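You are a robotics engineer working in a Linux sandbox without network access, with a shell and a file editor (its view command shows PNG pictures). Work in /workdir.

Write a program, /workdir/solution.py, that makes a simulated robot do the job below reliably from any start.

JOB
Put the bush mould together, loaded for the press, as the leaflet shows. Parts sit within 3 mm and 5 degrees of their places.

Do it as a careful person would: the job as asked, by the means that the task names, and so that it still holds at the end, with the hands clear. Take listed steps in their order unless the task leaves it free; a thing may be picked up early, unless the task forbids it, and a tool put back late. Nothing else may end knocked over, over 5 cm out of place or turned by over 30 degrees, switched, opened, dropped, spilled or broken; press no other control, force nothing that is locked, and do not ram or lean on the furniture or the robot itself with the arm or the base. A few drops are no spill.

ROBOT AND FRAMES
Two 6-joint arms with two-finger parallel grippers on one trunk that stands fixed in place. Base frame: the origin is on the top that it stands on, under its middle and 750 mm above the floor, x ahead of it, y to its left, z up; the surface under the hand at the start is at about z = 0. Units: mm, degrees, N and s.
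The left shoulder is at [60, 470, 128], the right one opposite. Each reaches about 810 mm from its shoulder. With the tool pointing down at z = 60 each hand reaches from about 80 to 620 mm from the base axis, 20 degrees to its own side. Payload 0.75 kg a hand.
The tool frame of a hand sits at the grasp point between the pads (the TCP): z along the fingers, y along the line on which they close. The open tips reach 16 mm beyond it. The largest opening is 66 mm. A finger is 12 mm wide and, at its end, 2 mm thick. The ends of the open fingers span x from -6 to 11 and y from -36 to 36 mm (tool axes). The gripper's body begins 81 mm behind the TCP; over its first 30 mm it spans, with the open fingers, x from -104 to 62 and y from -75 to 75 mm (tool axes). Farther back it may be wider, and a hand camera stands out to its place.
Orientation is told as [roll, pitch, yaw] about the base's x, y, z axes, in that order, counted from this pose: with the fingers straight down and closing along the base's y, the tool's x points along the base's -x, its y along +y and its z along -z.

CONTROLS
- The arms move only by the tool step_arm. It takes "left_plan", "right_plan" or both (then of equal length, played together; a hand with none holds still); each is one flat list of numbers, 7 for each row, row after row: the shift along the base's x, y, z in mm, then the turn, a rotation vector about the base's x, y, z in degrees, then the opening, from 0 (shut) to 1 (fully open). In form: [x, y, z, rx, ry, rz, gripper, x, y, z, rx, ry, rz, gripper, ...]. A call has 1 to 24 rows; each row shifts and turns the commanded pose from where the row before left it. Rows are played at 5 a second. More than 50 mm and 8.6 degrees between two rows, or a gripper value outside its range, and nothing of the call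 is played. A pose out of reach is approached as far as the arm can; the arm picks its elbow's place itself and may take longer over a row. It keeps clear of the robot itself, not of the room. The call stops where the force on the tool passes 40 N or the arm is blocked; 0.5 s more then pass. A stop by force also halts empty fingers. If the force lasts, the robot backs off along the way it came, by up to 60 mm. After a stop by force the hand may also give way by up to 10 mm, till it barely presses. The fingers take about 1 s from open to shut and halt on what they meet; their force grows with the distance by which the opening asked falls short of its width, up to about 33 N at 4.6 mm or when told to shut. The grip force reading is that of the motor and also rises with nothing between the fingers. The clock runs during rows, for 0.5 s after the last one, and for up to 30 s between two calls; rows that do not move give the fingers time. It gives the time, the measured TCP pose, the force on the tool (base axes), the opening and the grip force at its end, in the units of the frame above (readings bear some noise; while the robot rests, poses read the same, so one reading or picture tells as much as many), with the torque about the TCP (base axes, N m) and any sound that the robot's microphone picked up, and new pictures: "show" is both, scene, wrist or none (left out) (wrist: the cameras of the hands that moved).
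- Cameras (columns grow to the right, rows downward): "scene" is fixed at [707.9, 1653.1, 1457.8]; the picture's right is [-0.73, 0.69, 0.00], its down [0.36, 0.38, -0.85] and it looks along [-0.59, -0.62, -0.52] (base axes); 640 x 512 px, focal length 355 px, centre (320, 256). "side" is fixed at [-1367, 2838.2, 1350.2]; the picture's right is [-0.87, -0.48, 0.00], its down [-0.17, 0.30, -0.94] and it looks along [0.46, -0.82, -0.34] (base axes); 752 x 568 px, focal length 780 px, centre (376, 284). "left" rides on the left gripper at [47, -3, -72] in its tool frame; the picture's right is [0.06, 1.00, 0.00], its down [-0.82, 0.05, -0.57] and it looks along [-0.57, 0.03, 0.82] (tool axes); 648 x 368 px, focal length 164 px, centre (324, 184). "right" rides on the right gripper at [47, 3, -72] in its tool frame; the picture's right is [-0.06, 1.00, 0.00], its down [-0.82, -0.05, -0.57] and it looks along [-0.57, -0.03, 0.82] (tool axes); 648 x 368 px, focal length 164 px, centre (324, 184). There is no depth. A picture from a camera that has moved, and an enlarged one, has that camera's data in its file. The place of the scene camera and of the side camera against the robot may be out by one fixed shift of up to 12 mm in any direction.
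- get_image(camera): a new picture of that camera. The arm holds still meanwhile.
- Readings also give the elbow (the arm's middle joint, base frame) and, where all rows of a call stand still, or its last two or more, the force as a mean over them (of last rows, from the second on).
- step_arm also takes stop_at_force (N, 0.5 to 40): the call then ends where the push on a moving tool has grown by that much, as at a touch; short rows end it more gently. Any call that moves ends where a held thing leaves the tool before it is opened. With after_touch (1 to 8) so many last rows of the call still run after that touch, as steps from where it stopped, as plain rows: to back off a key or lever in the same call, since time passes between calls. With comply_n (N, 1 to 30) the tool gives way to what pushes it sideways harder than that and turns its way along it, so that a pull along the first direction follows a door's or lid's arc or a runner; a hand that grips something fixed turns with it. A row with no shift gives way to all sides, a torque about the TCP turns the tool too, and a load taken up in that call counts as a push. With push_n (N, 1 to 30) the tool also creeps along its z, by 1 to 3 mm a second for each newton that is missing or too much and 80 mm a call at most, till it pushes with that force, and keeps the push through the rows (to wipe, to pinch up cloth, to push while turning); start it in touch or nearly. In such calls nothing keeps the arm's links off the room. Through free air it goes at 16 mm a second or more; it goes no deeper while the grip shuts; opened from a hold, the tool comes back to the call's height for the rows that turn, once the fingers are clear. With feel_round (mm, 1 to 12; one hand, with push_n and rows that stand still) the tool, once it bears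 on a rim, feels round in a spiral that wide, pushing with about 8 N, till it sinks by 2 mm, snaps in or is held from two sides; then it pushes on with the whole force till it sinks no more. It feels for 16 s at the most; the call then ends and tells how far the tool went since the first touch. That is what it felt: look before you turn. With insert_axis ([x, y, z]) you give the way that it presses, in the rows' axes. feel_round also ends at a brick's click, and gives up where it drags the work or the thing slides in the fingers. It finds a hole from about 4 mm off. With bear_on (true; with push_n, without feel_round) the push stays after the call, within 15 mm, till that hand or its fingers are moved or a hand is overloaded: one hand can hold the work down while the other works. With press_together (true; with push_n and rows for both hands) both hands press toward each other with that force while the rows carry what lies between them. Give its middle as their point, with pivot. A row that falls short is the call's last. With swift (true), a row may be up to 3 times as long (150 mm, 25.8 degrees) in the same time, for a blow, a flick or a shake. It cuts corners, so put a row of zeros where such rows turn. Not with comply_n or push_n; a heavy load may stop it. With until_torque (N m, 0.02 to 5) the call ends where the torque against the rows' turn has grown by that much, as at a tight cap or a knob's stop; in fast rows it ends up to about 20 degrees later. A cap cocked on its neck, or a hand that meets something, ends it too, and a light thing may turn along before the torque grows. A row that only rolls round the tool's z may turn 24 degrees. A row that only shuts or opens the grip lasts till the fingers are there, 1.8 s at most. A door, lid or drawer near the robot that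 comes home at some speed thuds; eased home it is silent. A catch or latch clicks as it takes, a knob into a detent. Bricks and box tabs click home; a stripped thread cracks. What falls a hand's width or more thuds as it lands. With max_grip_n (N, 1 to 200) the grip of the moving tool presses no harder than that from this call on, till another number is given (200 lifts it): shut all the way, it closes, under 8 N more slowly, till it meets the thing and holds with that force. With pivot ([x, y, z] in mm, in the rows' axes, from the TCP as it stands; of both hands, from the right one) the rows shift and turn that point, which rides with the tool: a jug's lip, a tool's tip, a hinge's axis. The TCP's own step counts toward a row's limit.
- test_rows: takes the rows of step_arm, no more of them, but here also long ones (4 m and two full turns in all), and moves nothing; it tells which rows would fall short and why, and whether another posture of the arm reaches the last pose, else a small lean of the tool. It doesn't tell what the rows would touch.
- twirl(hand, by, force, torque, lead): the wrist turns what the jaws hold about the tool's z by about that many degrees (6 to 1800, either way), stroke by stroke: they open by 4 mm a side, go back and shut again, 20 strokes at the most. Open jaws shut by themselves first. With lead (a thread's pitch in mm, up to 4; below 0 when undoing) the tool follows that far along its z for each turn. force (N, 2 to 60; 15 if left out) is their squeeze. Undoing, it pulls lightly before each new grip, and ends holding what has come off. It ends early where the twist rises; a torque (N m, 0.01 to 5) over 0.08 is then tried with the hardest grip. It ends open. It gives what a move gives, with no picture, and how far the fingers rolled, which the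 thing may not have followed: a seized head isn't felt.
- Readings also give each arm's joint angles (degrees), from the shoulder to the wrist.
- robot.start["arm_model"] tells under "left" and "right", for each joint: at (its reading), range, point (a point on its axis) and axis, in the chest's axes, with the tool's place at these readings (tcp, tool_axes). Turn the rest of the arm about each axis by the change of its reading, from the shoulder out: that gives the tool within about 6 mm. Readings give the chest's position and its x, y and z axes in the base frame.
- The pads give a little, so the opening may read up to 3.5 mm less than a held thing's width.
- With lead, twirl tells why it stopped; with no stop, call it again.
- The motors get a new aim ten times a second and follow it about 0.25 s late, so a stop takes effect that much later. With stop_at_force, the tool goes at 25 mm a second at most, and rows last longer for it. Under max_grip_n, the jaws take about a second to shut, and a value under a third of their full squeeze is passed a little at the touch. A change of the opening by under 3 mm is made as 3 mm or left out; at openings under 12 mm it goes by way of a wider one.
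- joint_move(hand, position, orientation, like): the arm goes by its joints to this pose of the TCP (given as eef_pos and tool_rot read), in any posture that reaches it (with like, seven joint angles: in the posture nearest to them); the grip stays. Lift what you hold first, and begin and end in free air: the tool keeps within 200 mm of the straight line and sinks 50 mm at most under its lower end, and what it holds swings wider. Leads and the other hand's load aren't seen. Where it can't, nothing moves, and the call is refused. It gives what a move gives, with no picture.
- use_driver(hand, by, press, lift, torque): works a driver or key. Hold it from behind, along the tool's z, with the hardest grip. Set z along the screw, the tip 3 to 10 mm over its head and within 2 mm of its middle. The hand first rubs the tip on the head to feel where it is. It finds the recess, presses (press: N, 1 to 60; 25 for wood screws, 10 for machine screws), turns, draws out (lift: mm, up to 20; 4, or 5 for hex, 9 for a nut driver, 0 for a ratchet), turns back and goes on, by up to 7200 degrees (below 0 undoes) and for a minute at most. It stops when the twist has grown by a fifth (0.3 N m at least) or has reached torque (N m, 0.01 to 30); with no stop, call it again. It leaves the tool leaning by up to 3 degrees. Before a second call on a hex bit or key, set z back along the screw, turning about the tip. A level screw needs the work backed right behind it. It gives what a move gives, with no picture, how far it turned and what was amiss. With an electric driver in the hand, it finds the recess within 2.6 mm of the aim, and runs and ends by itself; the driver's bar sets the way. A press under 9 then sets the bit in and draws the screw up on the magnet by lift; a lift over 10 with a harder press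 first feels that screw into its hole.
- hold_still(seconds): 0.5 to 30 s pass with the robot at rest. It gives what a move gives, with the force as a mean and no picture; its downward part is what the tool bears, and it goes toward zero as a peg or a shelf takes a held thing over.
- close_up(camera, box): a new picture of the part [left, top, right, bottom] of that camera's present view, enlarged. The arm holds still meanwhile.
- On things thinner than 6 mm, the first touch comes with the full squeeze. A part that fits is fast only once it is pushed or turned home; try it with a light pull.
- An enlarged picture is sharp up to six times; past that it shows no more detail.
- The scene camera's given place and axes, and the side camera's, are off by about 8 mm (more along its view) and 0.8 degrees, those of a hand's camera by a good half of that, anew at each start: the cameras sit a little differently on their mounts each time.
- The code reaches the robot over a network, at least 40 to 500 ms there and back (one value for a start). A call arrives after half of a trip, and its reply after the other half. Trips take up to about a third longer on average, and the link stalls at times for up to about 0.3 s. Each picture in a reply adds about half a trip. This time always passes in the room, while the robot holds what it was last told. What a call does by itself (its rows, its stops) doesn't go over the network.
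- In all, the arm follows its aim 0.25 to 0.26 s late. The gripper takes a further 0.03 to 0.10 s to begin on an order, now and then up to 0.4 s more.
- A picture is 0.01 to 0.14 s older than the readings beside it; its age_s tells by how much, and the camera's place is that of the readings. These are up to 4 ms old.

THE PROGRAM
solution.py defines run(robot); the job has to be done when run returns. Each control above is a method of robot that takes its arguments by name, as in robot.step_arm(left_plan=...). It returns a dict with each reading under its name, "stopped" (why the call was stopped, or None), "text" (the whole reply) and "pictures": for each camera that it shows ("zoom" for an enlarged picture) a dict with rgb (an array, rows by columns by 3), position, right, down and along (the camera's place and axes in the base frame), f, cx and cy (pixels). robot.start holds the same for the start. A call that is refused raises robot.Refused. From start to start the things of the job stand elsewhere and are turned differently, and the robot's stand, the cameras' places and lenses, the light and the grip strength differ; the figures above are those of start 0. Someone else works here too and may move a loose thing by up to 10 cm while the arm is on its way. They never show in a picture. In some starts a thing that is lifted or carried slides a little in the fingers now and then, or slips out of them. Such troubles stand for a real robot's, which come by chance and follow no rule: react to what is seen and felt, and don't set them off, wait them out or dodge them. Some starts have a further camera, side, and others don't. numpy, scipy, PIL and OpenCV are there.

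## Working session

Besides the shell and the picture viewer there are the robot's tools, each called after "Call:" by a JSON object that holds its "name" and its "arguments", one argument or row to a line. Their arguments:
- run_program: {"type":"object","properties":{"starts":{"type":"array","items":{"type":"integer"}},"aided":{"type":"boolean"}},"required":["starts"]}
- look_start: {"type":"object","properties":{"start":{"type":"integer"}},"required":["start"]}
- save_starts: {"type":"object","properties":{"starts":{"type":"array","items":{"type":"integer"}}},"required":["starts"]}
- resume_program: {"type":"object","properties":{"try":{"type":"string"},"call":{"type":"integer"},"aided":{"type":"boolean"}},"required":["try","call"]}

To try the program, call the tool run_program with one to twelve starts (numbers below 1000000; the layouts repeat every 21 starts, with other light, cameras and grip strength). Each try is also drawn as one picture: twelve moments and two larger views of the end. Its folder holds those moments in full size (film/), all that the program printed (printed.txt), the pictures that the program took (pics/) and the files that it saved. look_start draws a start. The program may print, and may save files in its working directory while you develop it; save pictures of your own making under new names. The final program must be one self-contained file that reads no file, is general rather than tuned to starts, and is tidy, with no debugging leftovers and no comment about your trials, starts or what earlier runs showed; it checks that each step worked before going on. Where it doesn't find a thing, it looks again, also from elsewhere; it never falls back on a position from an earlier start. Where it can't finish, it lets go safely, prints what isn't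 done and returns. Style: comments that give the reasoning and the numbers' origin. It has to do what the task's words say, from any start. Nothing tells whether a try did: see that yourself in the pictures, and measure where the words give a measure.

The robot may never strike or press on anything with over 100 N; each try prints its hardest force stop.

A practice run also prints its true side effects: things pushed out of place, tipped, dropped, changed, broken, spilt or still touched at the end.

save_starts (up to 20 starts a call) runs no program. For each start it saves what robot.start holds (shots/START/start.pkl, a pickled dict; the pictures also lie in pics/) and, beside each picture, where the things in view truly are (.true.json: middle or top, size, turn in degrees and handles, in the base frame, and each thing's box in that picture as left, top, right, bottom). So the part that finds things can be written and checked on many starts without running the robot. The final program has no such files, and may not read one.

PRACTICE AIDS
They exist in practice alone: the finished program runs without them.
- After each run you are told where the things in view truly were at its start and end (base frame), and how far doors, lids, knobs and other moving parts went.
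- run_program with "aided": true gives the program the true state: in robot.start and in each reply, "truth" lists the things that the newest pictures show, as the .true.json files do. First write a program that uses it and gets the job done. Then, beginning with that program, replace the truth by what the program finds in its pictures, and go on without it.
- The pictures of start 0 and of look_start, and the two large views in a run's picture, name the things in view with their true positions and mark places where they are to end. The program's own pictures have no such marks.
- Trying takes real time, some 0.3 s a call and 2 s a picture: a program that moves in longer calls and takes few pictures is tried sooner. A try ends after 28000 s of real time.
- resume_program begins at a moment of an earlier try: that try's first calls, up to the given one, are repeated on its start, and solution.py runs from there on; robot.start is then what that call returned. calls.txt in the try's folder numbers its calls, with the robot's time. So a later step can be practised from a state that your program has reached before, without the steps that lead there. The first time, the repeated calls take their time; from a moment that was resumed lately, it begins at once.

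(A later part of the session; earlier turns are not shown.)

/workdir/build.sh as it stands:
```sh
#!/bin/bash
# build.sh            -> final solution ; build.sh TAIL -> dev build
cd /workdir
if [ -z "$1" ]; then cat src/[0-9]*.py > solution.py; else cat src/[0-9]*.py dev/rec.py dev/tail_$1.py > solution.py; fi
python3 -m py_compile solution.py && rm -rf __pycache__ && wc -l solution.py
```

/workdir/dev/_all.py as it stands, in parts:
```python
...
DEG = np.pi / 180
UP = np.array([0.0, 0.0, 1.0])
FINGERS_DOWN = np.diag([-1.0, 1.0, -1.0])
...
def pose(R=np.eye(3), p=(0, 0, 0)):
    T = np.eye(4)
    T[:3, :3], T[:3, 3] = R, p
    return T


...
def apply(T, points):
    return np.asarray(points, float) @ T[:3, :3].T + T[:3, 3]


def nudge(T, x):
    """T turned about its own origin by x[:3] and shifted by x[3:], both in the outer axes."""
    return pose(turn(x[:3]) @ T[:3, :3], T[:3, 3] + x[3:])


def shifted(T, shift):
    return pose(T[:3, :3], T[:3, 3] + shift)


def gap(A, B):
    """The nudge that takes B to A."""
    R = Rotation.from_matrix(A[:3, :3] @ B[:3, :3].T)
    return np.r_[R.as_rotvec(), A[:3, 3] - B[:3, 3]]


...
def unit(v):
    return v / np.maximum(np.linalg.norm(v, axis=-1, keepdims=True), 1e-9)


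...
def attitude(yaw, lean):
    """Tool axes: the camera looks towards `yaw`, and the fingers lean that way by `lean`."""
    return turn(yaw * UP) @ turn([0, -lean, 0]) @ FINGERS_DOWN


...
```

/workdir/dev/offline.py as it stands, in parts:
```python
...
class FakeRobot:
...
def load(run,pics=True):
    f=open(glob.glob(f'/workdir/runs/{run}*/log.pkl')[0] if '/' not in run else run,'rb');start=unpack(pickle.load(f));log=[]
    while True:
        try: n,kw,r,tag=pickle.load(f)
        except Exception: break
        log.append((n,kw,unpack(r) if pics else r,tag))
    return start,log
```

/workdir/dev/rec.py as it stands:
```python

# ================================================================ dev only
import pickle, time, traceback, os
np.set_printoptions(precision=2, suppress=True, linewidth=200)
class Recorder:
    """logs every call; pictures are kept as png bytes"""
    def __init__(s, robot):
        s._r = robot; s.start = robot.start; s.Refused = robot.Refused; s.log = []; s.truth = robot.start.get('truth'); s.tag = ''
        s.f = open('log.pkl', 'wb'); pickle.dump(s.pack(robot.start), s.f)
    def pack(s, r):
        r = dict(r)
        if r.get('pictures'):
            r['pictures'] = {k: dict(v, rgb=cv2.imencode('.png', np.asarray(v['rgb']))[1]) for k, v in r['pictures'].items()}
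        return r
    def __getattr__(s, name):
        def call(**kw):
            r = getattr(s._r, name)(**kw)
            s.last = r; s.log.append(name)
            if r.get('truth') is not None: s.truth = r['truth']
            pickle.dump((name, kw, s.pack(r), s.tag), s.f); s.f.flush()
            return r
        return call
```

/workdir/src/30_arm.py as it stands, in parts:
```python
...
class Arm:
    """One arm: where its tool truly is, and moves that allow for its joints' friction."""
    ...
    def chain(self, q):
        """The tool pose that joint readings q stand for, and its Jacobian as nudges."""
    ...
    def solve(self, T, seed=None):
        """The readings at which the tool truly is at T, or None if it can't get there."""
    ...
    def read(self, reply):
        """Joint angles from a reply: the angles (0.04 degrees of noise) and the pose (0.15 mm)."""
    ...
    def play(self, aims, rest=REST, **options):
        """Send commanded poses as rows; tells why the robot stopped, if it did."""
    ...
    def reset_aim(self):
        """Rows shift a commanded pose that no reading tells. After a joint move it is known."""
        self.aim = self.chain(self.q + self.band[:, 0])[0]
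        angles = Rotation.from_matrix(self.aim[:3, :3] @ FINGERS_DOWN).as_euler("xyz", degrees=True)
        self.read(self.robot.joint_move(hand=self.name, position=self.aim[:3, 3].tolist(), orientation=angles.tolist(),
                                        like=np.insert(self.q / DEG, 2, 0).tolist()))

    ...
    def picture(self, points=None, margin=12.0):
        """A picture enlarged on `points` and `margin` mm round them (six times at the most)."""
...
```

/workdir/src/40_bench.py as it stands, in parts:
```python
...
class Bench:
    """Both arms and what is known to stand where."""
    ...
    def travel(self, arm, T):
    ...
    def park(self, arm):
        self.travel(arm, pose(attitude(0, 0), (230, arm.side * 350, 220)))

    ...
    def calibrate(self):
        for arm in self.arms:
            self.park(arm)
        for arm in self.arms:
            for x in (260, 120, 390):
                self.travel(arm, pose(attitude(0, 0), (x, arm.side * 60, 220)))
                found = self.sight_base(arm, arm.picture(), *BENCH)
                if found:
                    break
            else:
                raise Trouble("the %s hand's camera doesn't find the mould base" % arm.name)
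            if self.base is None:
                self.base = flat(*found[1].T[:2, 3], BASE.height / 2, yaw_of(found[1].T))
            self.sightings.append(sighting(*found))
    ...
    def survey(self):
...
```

```bash
cd /workdir && head -12 runs/009_start2/printed.txt | cut -c1-200; cat > dev/an13.py <<'E'
from offline import *
def ik(a,T,q):
    for _ in range(6):
        now,J=a.chain(q);q=q+np.linalg.solve(J,gap(T,now))
    return q
def extract(run,name):
    start,log=load(run,False);a=Arm(FakeRobot(start),name);out=[]
    for i,(n,kw,r,tag) in enumerate(log):
        if n=='joint_move' and kw['hand']==name:
            aim=pose(Rotation.from_euler('xyz',kw['orientation'],degrees=True).as_matrix()@FINGERS_DOWN,kw['position'])
        if n=='step_arm' and name+'_plan' in kw:
            rows=np.reshape(kw[name+'_plan'],(-1,7));aims=[]
            for w in rows: aim=nudge(aim,np.r_[w[3:6]*DEG,w[:3]]);aims.append(aim)
            a.read(r);out.append((i,aims,a.q.copy(),r,tag))
    return a,out
if __name__=='__main__':
  for run,name in(('009_start2','left'),('009_start0','right')):
    a,out=extract(run,name);pc=pq=np.zeros(6)
    for i,aims,q,r,tag in out[:36]:
        c=ik(a,aims[-1],q)
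        print('%3d %2d'%(i,len(aims)),'dc',' '.join('%7.2f'%v for v in (c-pc)/DEG),'| dq',' '.join('%6.2f'%v for v in np.clip((q-pq)/DEG,-9,9)),'| lag',' '.join('%5.2f'%v for v in (c-q)/DEG),r[name+'_contact_force']);pc=c;pq=q
E
python3 dev/an13.py
```

```text
ist_torque: [-0.03, -0.02, 0.02]
right_opening: 66.0
right_grasp_force: 0.1
right_joint angles: [51.3, 12.8, 0.0, 71.0, 0.1, 97.1, 51.0]
right_elbow: [137.9, -373.1, 407.0]
chest position: [-0.0, -0.2, 128.1]
chest axes: [[1.0, 0.0, 0.0], [0.0, 1.0, 0.0], [0.0, 0.0, 1.0]]
head pan, tilt: [0.0, 62.3]
after sync [-0.76 -0.76  0.   -0.07  0.59  7.01]
st_torque: [-0.02, -0.05, -0.01]
right_opening: 66.0
right_grasp_force: 0.0
  1 13 dc   35.03  -30.08  118.76   -0.12   89.87   35.01 | dq   9.00  -9.00   9.00  -0.10   9.00   9.00 | lag -0.04 -0.87 -0.04 -0.02 -0.43  0.09 [2.9, -1.9, 3.0]
  4 23 dc   -7.12    6.92   11.37   26.05  -23.48 -114.51 | dq  -6.99   6.11   9.00   9.00  -9.00  -9.00 | lag -0.17 -0.06 -0.07  0.53 -0.20 -0.27 [-0.6, 0.2, 2.7]
  5  9 dc    0.12    1.29    3.49    1.34   -4.46   -2.89 | dq   0.02   1.25   3.36   1.45  -4.40  -2.90 | lag -0.07 -0.02  0.06  0.42 -0.26 -0.27 [1.0, 0.6, 2.1]
  6  5 dc   -0.16    0.58    0.93    0.26   -1.26   -0.72 | dq  -0.17   0.64   1.06   0.37  -1.28  -0.77 | lag -0.07 -0.09 -0.07  0.31 -0.24 -0.22 [-0.1, -0.7, 2.6]
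  7  9 dc    0.01    1.49    2.02    0.91   -3.22   -1.93 | dq  -0.03   1.49   1.96   0.97  -3.13  -1.85 | lag -0.02 -0.09 -0.01  0.25 -0.33 -0.30 [0.4, 0.6, 1.3]
  8  9 dc    0.31   -2.48   -2.85   -1.43    3.45    2.26 | dq   0.53  -1.79  -2.07  -1.59   2.71   2.38 | lag -0.24 -0.78 -0.79  0.40  0.40 -0.42 [1.0, -1.2, -4.1]
  9 24 dc   50.97   15.71  -25.68  -47.52    6.37  140.98 | dq   9.00   9.00  -9.00  -9.00   6.60   9.00 | lag  0.08 -0.07 -0.97 -0.32  0.17  0.29 [0.0, 4.2, -0.9]
 10  7 dc    3.70    6.45   -1.87   -3.45   -5.50   10.25 | dq   3.85   6.64  -2.09  -3.68  -5.13   9.00 | lag -0.07 -0.26 -0.75 -0.09 -0.20 -0.25 [-0.9, 4.4, -0.4]
 11  9 dc   -0.22    1.28    3.86   -1.47   -4.06    2.26 | dq  -0.33   1.06   3.31  -1.50  -4.14   2.11 | lag  0.05 -0.04 -0.20 -0.06 -0.12 -0.10 [-0.5, -0.5, 3.5]
 12  5 dc    0.36    0.65    0.47   -0.31   -0.94    0.73 | dq   0.38   0.78   0.30  -0.32  -0.80   0.91 | lag  0.02 -0.17 -0.03 -0.05 -0.26 -0.27 [0.8, 0.3, 2.6]
 13  9 dc   -0.01    1.15    1.92   -0.90   -2.82    1.48 | dq  -0.02   1.01   2.01  -0.59  -3.01   1.08 | lag  0.03 -0.03 -0.12 -0.35 -0.08  0.13 [-0.9, -0.7, 2.0]
 14  9 dc    0.00   -1.85   -2.46    0.91    3.41   -1.47 | dq   0.04  -0.57  -1.65   0.60   2.94  -1.58 | lag -0.01 -1.31 -0.93 -0.05  0.39  0.24 [0.3, -1.6, -3.4]
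 15 24 dc  -26.51   -7.22   -3.24   44.52   17.95 -139.97 | dq  -9.00  -7.33  -3.29   9.00   9.00  -9.00 | lag -0.01 -1.20 -0.89  0.16  0.30 -0.14 [0.6, -1.4, -3.3]
 16  9 dc   -4.34    5.82   -0.53    7.33   -3.36  -23.01 | dq  -4.23   4.77  -0.68   7.18  -2.79  -9.00 | lag -0.13 -0.15 -0.74  0.31 -0.27  0.04 [-2.2, 3.4, -0.6]
 17  9 dc    0.24    1.42    3.95    1.05   -4.22   -2.24 | dq   0.34   1.56   3.09   0.76  -4.01  -1.94 | lag -0.22 -0.29  0.11  0.59 -0.48 -0.27 [0.1, 0.7, 2.8]
 18  5 dc   -0.34    0.32    0.83    0.52   -1.20   -0.85 | dq  -0.43   0.37   0.79   0.62  -1.18  -1.01 | lag -0.13 -0.34  0.14  0.50 -0.50 -0.10 [-0.4, -0.4, 2.5]
 19  9 dc    0.19    1.19    1.81    0.57   -2.71   -1.41 | dq  -0.02   1.20   1.80   0.70  -2.74  -1.35 | lag  0.08 -0.35  0.15  0.37 -0.46 -0.16 [2.1, 0.2, 2.8]
 20  9 dc    0.10   -2.38   -2.61   -1.15    3.30    1.65 | dq   0.16  -1.32  -1.71  -1.00   2.61   1.44 | lag  0.02 -1.41 -0.75  0.21  0.22  0.05 [1.3, -1.3, -4.5]
 21 24 dc   18.84    2.62  -13.96  -43.93   -0.63  138.23 | dq   9.00   1.36  -9.00  -9.00  -0.16   9.00 | lag  0.15 -0.16 -0.85 -0.52 -0.25  0.46 [-2.3, 5.2, -1.0]
 22  8 dc    2.14    5.74   -1.59   -4.99   -5.57   15.71 | dq   2.29   5.85  -1.80  -5.40  -5.34   9.00 | lag -0.00 -0.26 -0.64 -0.11 -0.48 -0.04 [-0.2, 3.7, -0.4]
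 23  9 dc    0.03    1.34    4.00   -1.28   -4.02    1.82 | dq   0.17   1.24   3.50  -1.07  -4.48   1.51 | lag -0.15 -0.16 -0.14 -0.32 -0.02  0.27 [-0.3, -0.1, 2.4]
 24  5 dc   -0.21    0.48    0.33   -0.48   -0.56    0.79 | dq  -0.20   0.48   0.48  -0.70  -0.52   1.32 | lag -0.16 -0.16 -0.29 -0.10 -0.06 -0.26 [-0.2, -0.6, 2.8]
 25  9 dc   -0.01    1.09    1.62   -0.62   -2.59    0.96 | dq  -0.21   1.09   1.58  -0.49  -2.70   0.70 | lag  0.04 -0.16 -0.25 -0.22  0.04  0.00 [-0.5, 0.4, 2.3]
 26  9 dc    0.28   -2.21   -2.27    1.03    3.14   -1.41 | dq   0.18  -0.58  -1.86   0.88   3.03  -1.22 | lag  0.14 -1.78 -0.66 -0.07  0.15 -0.19 [1.3, -1.1, -4.0]
 27 24 dc   -7.85   -9.77    4.40   37.14   12.33 -127.49 | dq  -7.76  -9.00   3.66   9.00   9.00  -9.00 | lag  0.05 -1.52  0.08  0.06  0.07 -0.08 [3.2, -6.1, -0.1]
 28  1 dc    0.00    0.00   -0.00   -0.00    0.00    0.00 | dq   0.00  -0.01   0.01   0.00   0.01   0.00 | lag  0.04 -1.51  0.07  0.06  0.06 -0.08 [2.7, -5.6, 0.1]
 29  9 dc   -0.12    2.99    3.51    0.49   -4.57   -1.08 | dq  -0.22   1.62   3.71   0.20  -4.56  -0.80 | lag  0.14 -0.14 -0.13  0.34  0.05 -0.36 [0.3, -0.1, 2.7]
 30  5 dc    0.24    0.29    0.54    0.51   -0.98   -0.58 | dq   0.21   0.63   0.18   0.58  -0.36  -0.51 | lag  0.18 -0.47  0.22  0.27 -0.57 -0.42 [-0.6, 0.4, 1.5]
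 31  9 dc    0.03    0.82    2.15    0.36   -3.35   -0.93 | dq   0.12   0.80   2.09   0.21  -3.40  -1.11 | lag  0.08 -0.45  0.29  0.42 -0.52 -0.24 [0.0, 0.3, 2.5]
 32  9 dc   -0.17   -2.41   -2.36   -0.57    3.11    1.21 | dq  -0.02  -1.32  -1.47  -0.17   2.39   0.84 | lag -0.07 -1.55 -0.60  0.02  0.20  0.12 [0.3, -2.2, -3.9]
 33 23 dc   17.93    8.18  -15.29  -25.44    4.20  112.16 | dq   9.00   7.10  -9.00  -9.00   4.50   9.00 | lag  0.27 -0.46 -0.49 -0.32 -0.10  0.20 [0.2, 4.9, -0.6]
 34  9 dc   -0.05    1.01    4.16   -0.57   -5.03    0.96 | dq  -0.14   0.88   3.61  -0.43  -4.72   0.90 | lag  0.36 -0.34  0.06 -0.45 -0.41  0.27 [-0.2, 0.5, 3.2]
 35  5 dc    0.33    0.46    0.47   -0.38   -0.83    0.31 | dq   0.32   0.45   0.40  -0.41  -0.80   0.23 | lag  0.38 -0.33  0.13 -0.42 -0.44  0.35 [-0.4, -0.3, 2.4]
 36  9 dc    0.02    0.97    1.93   -0.29   -2.79    0.71 | dq   0.17   1.05   1.83  -0.37  -2.78   0.77 | lag  0.23 -0.41  0.23 -0.34 -0.45  0.29 [0.2, 0.2, 2.5]
 37  9 dc   -0.33   -2.16   -2.43    0.87    3.12   -1.09 | dq  -0.10  -0.89  -1.45   0.60   2.50  -0.80 | lag -0.01 -1.69 -0.75 -0.08  0.17 -0.00 [0.6, -0.2, -4.9]
 38 13 dc    2.70  -10.00   10.00  -15.40   10.85   46.76 | dq   2.46  -9.00   9.00  -9.00   9.00   9.00 | lag  0.24 -1.40 -0.07 -0.36  0.54  0.04 [0.8, -6.9, 0.7]
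  3 12 dc   35.12  -30.05  118.69    0.02   89.90   35.06 | dq   9.00  -9.00   9.00   0.20   9.00   9.00 | lag  0.18 -0.84  0.13 -0.18 -0.29  0.38 [2.6, 3.4, 2.8]
 70 20 dc   24.63   49.78  -41.38   12.73  -15.70  -92.97 | dq   9.00   9.00  -9.00   9.00  -9.00  -9.00 | lag  0.15 -0.04 -1.17  0.25 -0.12 -0.32 [-4.0, -5.7, -0.7]
 71  8 dc   -0.14    0.37    4.03    0.41   -3.96   -1.68 | dq   0.20   0.68   3.10   0.48  -3.91  -2.00 | lag -0.19 -0.35 -0.23  0.18 -0.17 -0.00 [-0.7, 0.8, 2.2]
 72  5 dc   -0.48   -0.02    0.61    0.19   -1.04    0.03 | dq  -0.48  -0.03   0.75   0.03  -1.21   0.08 | lag -0.20 -0.34 -0.38  0.34  0.01 -0.04 [1.1, 2.1, 2.1]
 73  8 dc   -0.01    0.75    1.84    0.38   -2.51   -0.69 | dq  -0.05   0.66   1.58   0.27  -2.30  -0.61 | lag -0.16 -0.26 -0.12  0.45 -0.20 -0.12 [0.3, 0.8, 2.5]
 74  8 dc    0.33   -1.55   -2.72   -0.62    2.78    0.96 | dq   0.03  -0.22  -1.59  -0.20   2.06   0.89 | lag  0.13 -1.59 -1.24  0.02  0.52 -0.05 [0.3, 1.3, -3.4]
 75 24 dc    3.56  -32.10   35.63  -27.17   -2.06  124.41 | dq   3.52  -9.00   9.00  -9.00  -1.32   9.00 | lag  0.18 -1.02  0.10 -0.17 -0.22  0.02 [2.6, 4.3, -0.4]
 76  1 dc    0.00    0.00   -0.00   -0.00    0.00   -0.00 | dq  -0.00  -0.03   0.04  -0.01  -0.02   0.00 | lag  0.19 -0.99  0.06 -0.16 -0.20  0.02 [2.5, 4.3, -0.6]
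 77  9 dc   -0.20    3.12    3.60   -0.65   -4.72    1.37 | dq  -0.17   2.30   3.97  -0.78  -4.93   1.68 | lag  0.16 -0.17 -0.31 -0.04  0.01 -0.29 [0.1, -0.1, 2.1]
 78  5 dc    0.22    0.18    0.42   -0.13   -0.99    0.10 | dq   0.15   0.24   0.31  -0.13  -0.94  -0.08 | lag  0.23 -0.23 -0.19 -0.04 -0.04 -0.11 [0.8, 0.6, 2.1]
 79  9 dc    0.06    1.21    2.08   -0.48   -3.19    1.08 | dq   0.14   1.18   1.98  -0.55  -3.25   0.87 | lag  0.15 -0.20 -0.10  0.04  0.02  0.10 [0.0, -0.6, 1.7]
 80  9 dc   -0.37   -2.12   -3.00    0.97    3.75   -0.93 | dq  -0.32  -1.27  -2.11   1.15   3.34  -1.17 | lag  0.10 -1.05 -0.99 -0.15  0.43  0.34 [0.0, 0.5, -4.7]
 81 24 dc  -27.02    9.63  -13.23   37.19   -2.97 -128.40 | dq  -9.00   8.89  -9.00   9.00  -2.50  -9.00 | lag -0.32 -0.31 -0.67  0.34 -0.04 -0.24 [-3.5, -2.4, -1.7]
 82  2 dc    0.00    0.00   -0.00   -0.00    0.00    0.00 | dq   0.00   0.00  -0.02   0.00  -0.00   0.00 | lag -0.32 -0.31 -0.66  0.34 -0.04 -0.24 [-1.9, -2.2, 0.2]
 83  9 dc   -0.16    1.36    4.21    1.53   -4.21   -2.57 | dq  -0.09   1.26   3.64   1.38  -4.25  -2.43 | lag -0.39 -0.22 -0.09  0.49  0.01 -0.38 [0.6, -0.8, 2.2]
 84  5 dc   -0.32    0.54    0.45    0.49   -0.99   -0.72 | dq  -0.31   0.64   0.13   0.32  -0.59  -0.76 | lag -0.40 -0.32  0.22  0.66 -0.39 -0.34 [-0.1, 0.4, 2.8]
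 85  9 dc   -0.01    1.17    2.03    1.12   -3.07   -1.58 | dq  -0.18   1.02   2.25   1.21  -2.96  -1.61 | lag -0.24 -0.17  0.00  0.57 -0.49 -0.31 [-0.1, 0.8, 1.8]
 86  9 dc    0.34   -1.99   -2.60   -1.28    3.16    1.86 | dq   0.10  -0.73  -2.06  -0.91   2.78   1.68 | lag  0.00 -1.43 -0.54  0.20 -0.12 -0.14 [0.2, 0.0, -3.7]
 87 24 dc   23.52   40.27  -70.34  -24.44   44.09  126.81 | dq   9.00   9.00  -9.00  -9.00   9.00   9.00 | lag  0.22 -0.32 -0.86 -0.17  0.08  0.34 [-6.5, -9.7, -3.8]
 88  1 dc   -0.00   -0.00    0.00    0.00    0.00   -0.00 | dq   0.00   0.00  -0.01   0.00  -0.01   0.00 | lag  0.22 -0.32 -0.86 -0.17  0.09  0.34 [-6.7, -10.1, -3.2]
 89  9 dc   -0.04   -1.91    6.55   -0.11   -5.55    0.21 | dq  -0.11  -0.09   5.53   0.08  -4.96   0.08 | lag  0.29 -2.14  0.17 -0.36 -0.50  0.47 [6.3, 10.9, 2.8]
 90  5 dc    0.32   -0.90    1.56   -0.44   -1.32    0.38 | dq   0.39  -0.91   1.68  -0.67  -1.43   0.43 | lag  0.23 -2.13  0.04 -0.13 -0.39  0.42 [6.9, 11.8, 2.0]
 91  9 dc   -0.37   -0.03    3.00    0.66   -2.99   -0.38 | dq  -0.02  -0.38   3.12   0.30  -2.97   0.29 | lag -0.13 -1.78 -0.07  0.23 -0.42 -0.25 [6.0, 10.7, 2.4]
 92  9 dc   -0.05    1.92   -4.09   -0.47    3.59   -0.27 | dq  -0.00   0.37  -2.93  -0.12   2.65  -0.50 | lag -0.18 -0.23 -1.23 -0.13  0.52 -0.02 [-5.3, -9.2, -2.4]
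 93 24 dc  -22.22  -38.65   52.26   -0.04  -14.68 -118.26 | dq  -9.00  -9.00   9.00  -0.28  -9.00  -9.00 | lag -0.21 -1.31 -0.02  0.10 -0.16 -0.07 [5.9, 4.7, 1.5]
 94  9 dc    0.21    3.02    3.42    0.29   -4.40    0.22 | dq   0.44   1.88   3.49   0.01  -4.34   0.58 | lag -0.45 -0.16 -0.08  0.39 -0.21 -0.43 [1.3, 0.0, 3.4]
 95  5 dc   -0.47    0.11    0.69    0.23   -1.15   -0.56 | dq  -0.53   0.30   0.41   0.46  -0.99  -0.49 | lag -0.38 -0.35  0.19  0.16 -0.37 -0.51 [1.3, 0.0, 2.8]
 96  9 dc    0.47    0.84    2.16   -0.41   -3.06   -0.09 | dq   0.11   0.78   2.48  -0.39  -3.40  -0.53 | lag -0.02 -0.29 -0.13  0.13 -0.04 -0.07 [1.5, -0.1, 2.1]
 97  9 dc   -0.44   -2.12   -3.30    0.26    3.74    0.78 | dq  -0.31  -1.00  -2.53   0.29   3.64   0.70 | lag -0.16 -1.41 -0.89  0.10  0.06  0.02 [-0.1, 0.8, -4.1]
 98 17 dc   39.84   24.33  -38.28    6.19    1.37   30.81 | dq   9.00   9.00  -9.00   5.89   1.42   9.00 | lag  0.16 -0.57 -0.54  0.41  0.02 -0.02 [-2.4, -8.3, -2.6]
 99  9 dc   -0.16    0.09    4.99    0.22   -4.52   -0.57 | dq  -0.15   0.11   4.00   0.30  -3.90  -0.34 | lag  0.16 -0.59  0.45  0.33 -0.60 -0.26 [-0.7, 0.8, 2.0]
100  5 dc    0.25    0.23    1.09    0.18   -1.47   -0.34 | dq   0.34   0.33   0.96   0.02  -1.30  -0.00 | lag  0.07 -0.68  0.57  0.49 -0.77 -0.59 [0.3, -0.1, 1.4]
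101  9 dc   -0.32    0.48    2.27    0.26   -2.86   -0.62 | dq  -0.01   0.45   2.72   0.47  -3.28  -0.91 | lag -0.24 -0.66  0.13  0.28 -0.35 -0.30 [1.2, 3.4, 1.3]
102 10 dc   -0.07   -1.55   -3.43   -0.43    3.56    0.82 | dq  -0.13  -0.03  -3.21  -0.18   3.69   0.40 | lag -0.18 -2.17 -0.09  0.03 -0.48  0.12 [-0.3, 0.2, -3.3]
103 20 dc  -28.34  -38.25   46.43  -16.84   -6.23   67.39 | dq  -9.00  -9.00   9.00  -9.00  -6.42   9.00 | lag -0.10 -1.42  0.23 -0.13 -0.29  0.18 [3.6, 3.9, 1.4]
104  9 dc    0.10    3.38    3.23   -0.54   -4.47    1.05 | dq  -0.25   2.43   3.32  -0.40  -4.72   1.17 | lag  0.25 -0.47  0.14 -0.26 -0.04  0.05 [0.8, -0.2, 2.2]
```

```bash
cd /workdir && cat > dev/an14.py <<'E'
from an13 import *
DJ=[];DC=[];DR=[]
for run in('009_start2','009_start0'):
  for name in('left','right'):
    a,out=extract(run,name);L=[ik(a,o[1][-1],o[2])-o[2] for o in out]
    for k in range(1,len(out)-1):
        if len(out[k][1])==5:
            for d in (L[k]-L[k-1],):
                J=a.chain(out[k][2])[1];c=J@d;DJ.append(d/DEG);DC.append(c/np.r_[[DEG]*3,1,1,1])
                r=unit(np.r_[(out[k][1][-1][:3,3]-a.shoulder)[:2],0]);M=np.array([r,np.cross(UP,r),UP]);DR.append(np.r_[M@c[:3]/DEG,M@c[3:]])
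for X in(DJ,DR):
    X=np.array(X);print('mean',X.mean(0),'std',X.std(0));print(np.corrcoef(X.T))
print(np.array(DR))
E
python3 dev/an14.py
```

```text
mean [ 0.01 -0.07  0.06  0.   -0.08  0.  ] std [0.1  0.16 0.2  0.17 0.23 0.23]
[[ 1.    0.08  0.05 -0.6  -0.19  0.64]
 [ 0.08  1.   -0.69  0.02  0.58  0.18]
 [ 0.05 -0.69  1.   -0.08 -0.85 -0.06]
 [-0.6   0.02 -0.08  1.    0.09 -0.71]
 [-0.19  0.58 -0.85  0.09  1.   -0.04]
 [ 0.64  0.18 -0.06 -0.71 -0.04  1.  ]]
mean [-0.01 -0.09 -0.01  0.    0.02  0.22] std [0.13 0.2  0.15 0.47 0.55 0.84]
[[ 1.   -0.11  0.16  0.19  0.31  0.23]
 [-0.11  1.   -0.04 -0.25  0.19 -0.39]
 [ 0.16 -0.04  1.   -0.2   0.23  0.04]
 [ 0.19 -0.25 -0.2   1.   -0.01  0.21]
 [ 0.31  0.19  0.23 -0.01  1.   -0.05]
 [ 0.23 -0.39  0.04  0.21 -0.05  1.  ]]
[[ 0.13 -0.11 -0.02  0.42  0.39  0.8 ]
 [-0.   -0.02 -0.19 -0.46  0.09 -0.05]
 [ 0.07  0.06  0.03 -0.24 -0.35  0.01]
 [-0.08  0.   -0.4   0.68 -0.63  0.63]
 [ 0.2  -0.57  0.03  0.22  0.27  0.5 ]
 [-0.05  0.04  0.07 -0.24 -0.21 -0.47]
 [-0.03 -0.24  0.17  0.3  -1.07 -0.9 ]
 [-0.25 -0.2  -0.11 -0.09 -0.06 -0.2 ]
 [-0.08 -0.1   0.02 -0.5   0.17 -0.12]
 [-0.04 -0.15 -0.19  0.08 -0.98 -0.63]
 [ 0.06  0.13 -0.14 -0.9   1.11  0.9 ]
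 [ 0.08 -0.31 -0.08 -0.15 -0.18  0.77]
 [ 0.06  0.08  0.02 -0.11  0.23 -0.12]
 [-0.07 -0.03  0.04  0.12  0.36 -0.63]
 [-0.25 -0.1  -0.15 -0.34 -0.69 -0.18]
 [-0.14 -0.65  0.2   0.13 -0.43  2.53]
 [-0.15 -0.22 -0.22  0.77 -0.33  0.56]
 [-0.19 -0.02 -0.05  0.38  0.2  -0.62]
 [-0.18  0.05  0.19  0.21  1.08  0.47]
 [ 0.08 -0.25  0.04 -0.1   1.13  0.58]
 [-0.05  0.16 -0.21  0.76  0.3   0.38]
 [ 0.04 -0.08  0.02  0.19  0.03  0.38]
 [-0.12  0.15 -0.04  0.31 -1.18  1.43]
 [-0.1  -0.03  0.15 -0.32 -0.33  0.06]
 [ 0.08 -0.27  0.17 -0.15  0.34  1.04]
 [ 0.12  0.01  0.24 -0.46 -0.05  0.37]
 [ 0.04 -0.15  0.23 -0.19 -0.12  0.19]
 [-0.28 -0.12 -0.18 -0.42 -0.77  0.63]
 [-0.05  0.26 -0.22 -0.19  0.14 -0.73]
 [ 0.04  0.15  0.18 -0.38  0.78 -0.76]
 [-0.25  0.44  0.02 -0.82 -0.01 -0.91]
 [-0.09 -0.08  0.06 -0.41  0.9   0.62]
 [ 0.21 -0.12 -0.06  0.57  0.47  0.22]
 [ 0.11 -0.12 -0.26 -0.17 -0.8   0.46]
 [ 0.05 -0.05  0.18 -0.48  0.25 -1.74]
 [ 0.11  0.27  0.15  0.83  0.51 -0.33]
 [ 0.16  0.01  0.04  0.14  0.47  0.78]
 [ 0.03 -0.03 -0.08 -0.44  0.39 -0.28]
 [ 0.08 -0.15 -0.26 -0.21  0.06 -0.65]
 [ 0.23 -0.01 -0.01  0.05  0.16  0.53]
 [-0.22 -0.08  0.21 -0.84 -0.37 -0.13]
 [ 0.07 -0.18  0.19  0.09 -0.31  0.36]
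 [ 0.05 -0.2   0.03  1.14  0.96  0.23]
 [ 0.01 -0.34  0.   -0.13 -0.64  1.52]
 [-0.07 -0.47 -0.19  1.04 -0.4  -0.09]
 [ 0.22 -0.22  0.02  0.53  0.06  3.15]
 [-0.16 -0.24 -0.17  0.2   0.13 -0.54]
 [-0.05 -0.11 -0.08 -0.23 -0.06  0.44]]
```

```bash
cd /workdir && python3 - <<'E'
p='src/40_bench.py'; s=open(p).read()
s=s.replace('''        for arm in self.arms:
            self.park(arm)
        for arm in self.arms:
            for x in (260''','''        for arm in self.arms:
            arm.reset_aim()
            self.park(arm)
        for arm in self.arms:
            for x in (260''')
open(p,'w').write(s)
E
cat > dev/tail_noise.py <<'E'
def run(robot):
    robot = Recorder(robot); t0 = time.time()
    b = Bench(robot); truth = robot.start['truth']
    b.calibrate()
    robot.tag = 'survey'
    b.survey()
    a = b.arms[1]
    T = pose(attitude(0, 0), b.base[:3, 3] + (45, 0, 125)); b.travel(a, T); b.floor = 0
    robot.tag = 'noise'
    for k in range(30):
        if k < 15: a.play([shifted(a.aim, (0, 0.7, -1.5))], 1)
        elif k < 25: a.play([shifted(a.aim, np.array((0, 0.7, -1.5)) * f) for f in (.5, .8, .95, .99, 1)], 1)
        else: a.play([shifted(a.aim, (0, 0.02, -0.02))], 1)
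        a.picture(apply(b.base, [(-60, 0, 12), (60, 0, 12)]), 10)
E
./build.sh noise
```

```text
987 solution.py
```

Call:
{"name": "run_program", "arguments": {
  "starts": [3,5,7,12],
  "aided": true
}}

```text
start 3: the program crashed; ended at 2 s after 2 calls; force stops 0; side effects: none; picture: runs/010_start3/film.png
truly, at the start (base frame, mm): mould base middle [307.0, -39.0, 12.0], turned -80.0 degrees; guide pin middle [415.0, 74.0, 50.0], turned -90.0 degrees; guide pin middle [415.0, -134.0, 50.0], turned -90.0 degrees; core pin middle [278.0, 242.0, 20.0], turned -14.0 degrees; inner tube middle [395.0, 128.0, 12.0], turned 54.0 degrees; outer shell middle [324.0, 161.0, 12.0], turned 5.0 degrees; core pin middle [280.0, 150.0, 20.0], turned -66.0 degrees; inner tube middle [389.0, 200.0, 12.0], turned 102.0 degrees; outer shell middle [141.0, 4.0, 12.0], turned -147.0 degrees; core pin middle [80.0, -8.0, 20.0], turned -7.0 degrees; inner tube middle [470.0, 18.0, 12.0], turned 174.0 degrees; outer shell middle [193.0, 147.0, 12.0], turned 12.0 degrees; cavity plate middle [130.0, -224.0, 12.0], turned -175.0 degrees; pot plate middle [338.0, -404.0, 10.0], turned 88.0 degrees; rubber charge middle [347.0, 287.0, 6.0], turned 108.0 degrees; rubber charge middle [185.0, 77.0, 6.0], turned 50.0 degrees
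truly, at the end (base frame, mm): mould base middle [307.0, -39.0, 12.0], turned -80.0 degrees; guide pin middle [415.0, 74.0, 50.0], turned -90.0 degrees; guide pin middle [415.0, -134.0, 50.0], turned -90.0 degrees; core pin middle [278.0, 242.0, 20.0], turned -14.0 degrees; inner tube middle [395.0, 128.0, 12.0], turned 54.0 degrees; outer shell middle [324.0, 161.0, 12.0], turned 5.0 degrees; core pin middle [280.0, 150.0, 20.0], turned -66.0 degrees; inner tube middle [389.0, 200.0, 12.0], turned 102.0 degrees; outer shell middle [141.0, 4.0, 12.0], turned -147.0 degrees; core pin middle [80.0, -8.0, 20.0], turned -7.0 degrees; inner tube middle [470.0, 18.0, 12.0], turned 174.0 degrees; outer shell middle [193.0, 147.0, 12.0], turned 12.0 degrees; cavity plate middle [130.0, -224.0, 12.0], turned -175.0 degrees; pot plate middle [338.0, -404.0, 10.0], turned 88.0 degrees; rubber charge middle [347.0, 287.0, 6.0], turned 108.0 degrees; rubber charge middle [185.0, 77.0, 6.0], turned 50.0 degrees
Traceback (most recent call last):
  File "solution.py", line 977, in run
    b.calibrate()
    ~~~~~~~~~~~^^
  File "solution.py", line 906, in calibrate
    self.park(arm)
    ~~~~~~~~~^^^^^
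  File "solution.py", line 875, in park
    self.travel(arm, pose(attitude(0, 0), (230, arm.side * 350, 220)))
    ~~~~~~~~~~~^^^^^^^^^^^^^^^^^^^^^^^^^^^^^^^^^^^^^^^^^^^^^^^^^^^^^^^
  File "solution.py", line 870, in travel
    stopped = arm.follow(arm.timed(corners, PACE), rest=3)
  File "solution.py", line 657, in follow
    stopped = self.play(aims, rest, **options)
  File "solution.py", line 634, in play
    reply = self.robot.step_arm(**{self.name + "_plan": np.ravel(rows[i:i + 24]).tolist()}, **options)
  File "solution.py", line 968, in call
    r = getattr(s._r, name)(**kw)
Refused: 1.0015151515151515 is not a number from 0 to 1

start 5: the program ran to its end; ended at 199 s after 130 calls; force stops 0; side effects: none; picture: runs/010_start5/film.png
truly, at the start (base frame, mm): mould base middle [253.0, 15.0, 12.0], turned -80.0 degrees; guide pin middle [401.0, 129.0, 50.0], turned -98.0 degrees; guide pin middle [374.0, -78.0, 50.0], turned -98.0 degrees; core pin middle [138.0, 38.0, 20.0], turned -85.0 degrees; inner tube middle [247.0, 179.0, 12.0], turned -112.0 degrees; outer shell middle [92.0, 253.0, 12.0], turned -21.0 degrees; core pin middle [316.0, 209.0, 20.0], turned 167.0 degrees; inner tube middle [294.0, 354.0, 12.0], turned 122.0 degrees; outer shell middle [402.0, 247.0, 12.0], turned -98.0 degrees; core pin middle [513.0, -276.0, 20.0], turned -139.0 degrees; inner tube middle [272.0, 223.0, 12.0], turned -98.0 degrees; outer shell middle [259.0, 285.0, 12.0], turned 79.0 degrees; cavity plate middle [98.0, -190.0, 12.0], turned -107.0 degrees; pot plate middle [239.0, -270.0, 10.0], turned -70.0 degrees; rubber charge middle [37.0, 320.0, 6.0], turned 173.0 degrees; rubber charge middle [90.0, 163.0, 6.0], turned 103.0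 degrees
truly, at the end (base frame, mm): mould base middle [253.0, 15.0, 12.0], turned -80.0 degrees; guide pin middle [401.0, 129.0, 50.0], turned -98.0 degrees; guide pin middle [374.0, -78.0, 50.0], turned -98.0 degrees; core pin middle [138.0, 38.0, 20.0], turned -85.0 degrees; inner tube middle [247.0, 179.0, 12.0], turned -112.0 degrees; outer shell middle [92.0, 253.0, 12.0], turned -21.0 degrees; core pin middle [316.0, 209.0, 20.0], turned 167.0 degrees; inner tube middle [294.0, 354.0, 12.0], turned 122.0 degrees; outer shell middle [402.0, 247.0, 12.0], turned -98.0 degrees; core pin middle [513.0, -276.0, 20.0], turned -139.0 degrees; inner tube middle [272.0, 223.0, 12.0], turned -98.0 degrees; outer shell middle [259.0, 285.0, 12.0], turned 79.0 degrees; cavity plate middle [98.0, -190.0, 12.0], turned -107.0 degrees; pot plate middle [239.0, -270.0, 10.0], turned -70.0 degrees; rubber charge middle [37.0, 320.0, 6.0], turned 173.0 degrees; rubber charge middle [90.0, 163.0, 6.0], turned 103.0 degrees
tips left 0.99 [-5.   4.6  0.4]
sight left 70 0 0.87 327 [-0.  -1.9 -1.2]
sight left 0 12 0.89 283 [-0.2 -0.3 -0.2]
sight left -80 0 0.86 318 [-0.3 -0.3 -0.4]
sight left -35 30 0.88 283 [-0.3 -0.6 -0.2]
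sight left 35 35 0.81 445 [ 1.4 -0.2 -0.2]
sight left 0 20 0.88 373 [ 0.1 -0.  -0. ]
tips left 0.99 [ 0.2  0.  -0.2]
tips right 0.97 [ 1.3 -1.   2.4]
sight right 70 0 0.94 244 [-5.6 -0.4 -1.2]
sight right 0 12 0.9 289 [-0.  -0.6 -0. ]
sight right -80 0 0.91 323 [ 0.1 -0.  -0.3]
sight right -35 30 0.77 409 [-0.2  0.2 -0. ]
sight right 35 35 0.96 295 [ 0.2 -1.3  0.1]
sight right 0 20 0.83 454 [ 0.6  0.8 -1.1]
tips right 0.97 [ 0.2 -0.1 -0.1]
misfit [2.  2.4 1.2 1.4 2.2 1.4 0.9 1.5 1.3 1.1 1.3 1.1 1.9 3.1 0.7 0.6 0.7 0.6]

start 7: the program ran to its end; ended at 175 s after 130 calls; force stops 0; side effects: none; picture: runs/010_start7/film.png
truly, at the start (base frame, mm): mould base middle [300.0, 21.0, 12.0], turned -92.0 degrees; guide pin middle [401.0, 90.0, 50.0], turned -86.0 degrees; guide pin middle [415.0, -118.0, 50.0], turned -86.0 degrees; core pin middle [470.0, -78.0, 20.0], turned 100.0 degrees; inner tube middle [336.0, 172.0, 12.0], turned 128.0 degrees; outer shell middle [154.0, -38.0, 12.0], turned -180.0 degrees; core pin middle [581.0, -304.0, 20.0], turned 165.0 degrees; inner tube middle [426.0, 140.0, 12.0], turned 152.0 degrees; outer shell middle [193.0, 55.0, 12.0], turned -102.0 degrees; core pin middle [247.0, -125.0, 20.0], turned 105.0 degrees; inner tube middle [189.0, 144.0, 12.0], turned 111.0 degrees; outer shell middle [303.0, 244.0, 12.0], turned 76.0 degrees; cavity plate middle [65.0, -144.0, 12.0], turned -20.0 degrees; pot plate middle [310.0, -289.0, 10.0], turned -82.0 degrees; rubber charge middle [192.0, 217.0, 6.0], turned -174.0 degrees; rubber charge middle [419.0, 310.0, 6.0], turned -150.0 degrees
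truly, at the end (base frame, mm): mould base middle [300.0, 21.0, 12.0], turned -92.0 degrees; guide pin middle [401.0, 90.0, 50.0], turned -86.0 degrees; guide pin middle [415.0, -118.0, 50.0], turned -86.0 degrees; core pin middle [470.0, -78.0, 20.0], turned 100.0 degrees; inner tube middle [336.0, 172.0, 12.0], turned 128.0 degrees; outer shell middle [154.0, -38.0, 12.0], turned -180.0 degrees; core pin middle [581.0, -304.0, 20.0], turned 165.0 degrees; inner tube middle [426.0, 140.0, 12.0], turned 152.0 degrees; outer shell middle [193.0, 55.0, 12.0], turned -102.0 degrees; core pin middle [247.0, -125.0, 20.0], turned 105.0 degrees; inner tube middle [189.0, 144.0, 12.0], turned 111.0 degrees; outer shell middle [303.0, 244.0, 12.0], turned 76.0 degrees; cavity plate middle [65.0, -144.0, 12.0], turned -20.0 degrees; pot plate middle [310.0, -289.0, 10.0], turned -82.0 degrees; rubber charge middle [192.0, 217.0, 6.0], turned -174.0 degrees; rubber charge middle [419.0, 310.0, 6.0], turned -150.0 degrees
tips left 0.97 [4.3 0.5 1.9]
sight left 70 0 0.87 318 [-2.3  2.1 -0.3]
sight left 0 12 0.86 286 [-0.9 -0.7  0.4]
sight left -80 0 0.86 238 [-0.8 -0.5  0.1]
sight left -35 30 0.95 259 [ 0.1  0.4 -0.1]
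sight left 35 35 0.85 416 [-0.5  0.3 -0.2]
sight left 0 20 0.81 454 [ 0.3 -0.5 -1.1]
tips left 0.98 [0.3 0.1 0.1]
tips right 0.99 [-2.3  2.5  1.8]
sight right 70 0 0.88 263 [-0.7  1.4 -0.7]
sight right 0 12 0.95 299 [0.3 0.2 1.2]
sight right -80 0 0.9 327 [0.2 0.2 0.3]
sight right -35 30 0.81 391 [ 0.4 -1.1 -0.9]
sight right 35 35 0.93 322 [-0.6  0.8  0.2]
sight right 0 20 0.82 454 [ 0.6  0.7 -0.1]
tips right 0.98 [ 0.2 -0.  -0.1]
misfit [1.5 1.5 0.8 1.3 1.3 2.  2.7 1.9 1.2 1.8 1.5 1.3 1.6 2.3 0.9 0.8 1.1 0.7]

start 12: the program ran to its end; ended at 199 s after 130 calls; force stops 0; side effects: none; picture: runs/010_start12/film.png
truly, at the start (base frame, mm): mould base middle [290.0, 20.0, 12.0], turned -90.0 degrees; guide pin middle [449.0, 129.0, 50.0], turned -91.0 degrees; guide pin middle [444.0, -79.0, 50.0], turned -91.0 degrees; core pin middle [504.0, -219.0, 20.0], turned 152.0 degrees; outer shell middle [169.0, 24.0, 12.0], turned 49.0 degrees; inner tube middle [379.0, 30.0, 12.0], turned 86.0 degrees; outer shell middle [350.0, 194.0, 12.0], turned -15.0 degrees; outer shell middle [247.0, 330.0, 12.0], turned 73.0 degrees; cavity plate middle [236.0, -230.0, 12.0], turned 93.0 degrees; pot plate middle [325.0, -263.0, 10.0], turned -84.0 degrees; rubber charge middle [360.0, 276.0, 6.0], turned 172.0 degrees; rubber charge middle [511.0, 328.0, 6.0], turned 150.0 degrees; plunger plate middle [419.0, -240.0, 11.0], turned -95.0 degrees; pin block middle [446.0, 25.0, 10.0], turned -91.0 degrees; leaflet middle [603.0, 26.0, 133.0], turned -92.0 degrees; set button middle [301.0, 407.0, 6.0], turned -80.0 degrees
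truly, at the end (base frame, mm): mould base middle [290.0, 20.0, 12.0], turned -90.0 degrees; guide pin middle [449.0, 129.0, 50.0], turned -91.0 degrees; guide pin middle [444.0, -79.0, 50.0], turned -91.0 degrees; core pin middle [504.0, -219.0, 20.0], turned 152.0 degrees; inner tube middle [148.0, 129.0, 12.0], turned 174.0 degrees; outer shell middle [169.0, 24.0, 12.0], turned 49.0 degrees; inner tube middle [379.0, 30.0, 12.0], turned 86.0 degrees; outer shell middle [350.0, 194.0, 12.0], turned -15.0 degrees; inner tube middle [208.0, 223.0, 12.0], turned -130.0 degrees; outer shell middle [247.0, 330.0, 12.0], turned 73.0 degrees; cavity plate middle [236.0, -230.0, 12.0], turned 93.0 degrees; pot plate middle [325.0, -263.0, 10.0], turned -84.0 degrees; rubber charge middle [360.0, 276.0, 6.0], turned 172.0 degrees; rubber charge middle [511.0, 328.0, 6.0], turned 150.0 degrees; plunger plate middle [419.0, -240.0, 11.0], turned -95.0 degrees; pin block middle [446.0, 25.0, 10.0], turned -91.0 degrees
tips left 0.94 [-2.9  4.2  2.3]
sight left 70 0 0.81 410 [ 2.7 -2.   0.8]
sight left 0 12 0.87 284 [-0.  -0.4  0.7]
sight left -80 0 0.87 287 [-0.2 -0.4  0.2]
sight left -35 30 0.92 262 [-0.2  0.3  0.4]
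sight left 35 35 0.76 416 [ 0.9  0.1 -1.2]
sight left 0 20 0.79 454 [-0.1 -0.5 -0.6]
tips left 0.98 [0.2 0.  0. ]
tips right 0.98 [-1.7 -5.9 -1.1]
sight right 70 0 0.95 263 [-0.4  3.2  2.3]
sight right 0 12 0.9 286 [ 0.9 -0.9  0.2]
sight right -80 0 0.91 327 [-0.3 -0.2 -0.3]
sight right -35 30 0.78 401 [ 0.5 -0.4 -0.3]
sight right 35 35 0.9 309 [ 1.7 -0.5 -0.1]
sight right 0 20 0.82 454 [ 0.2  0.7 -0.8]
tips right 0.94 [ 0.3 -0.1 -0. ]
misfit [1.4 1.3 1.1 0.6 1.5 2.2 2.  1.8 2.  1.8 1.6 1.3 1.5 2.4 0.7 0.4 1.  0.7]
```

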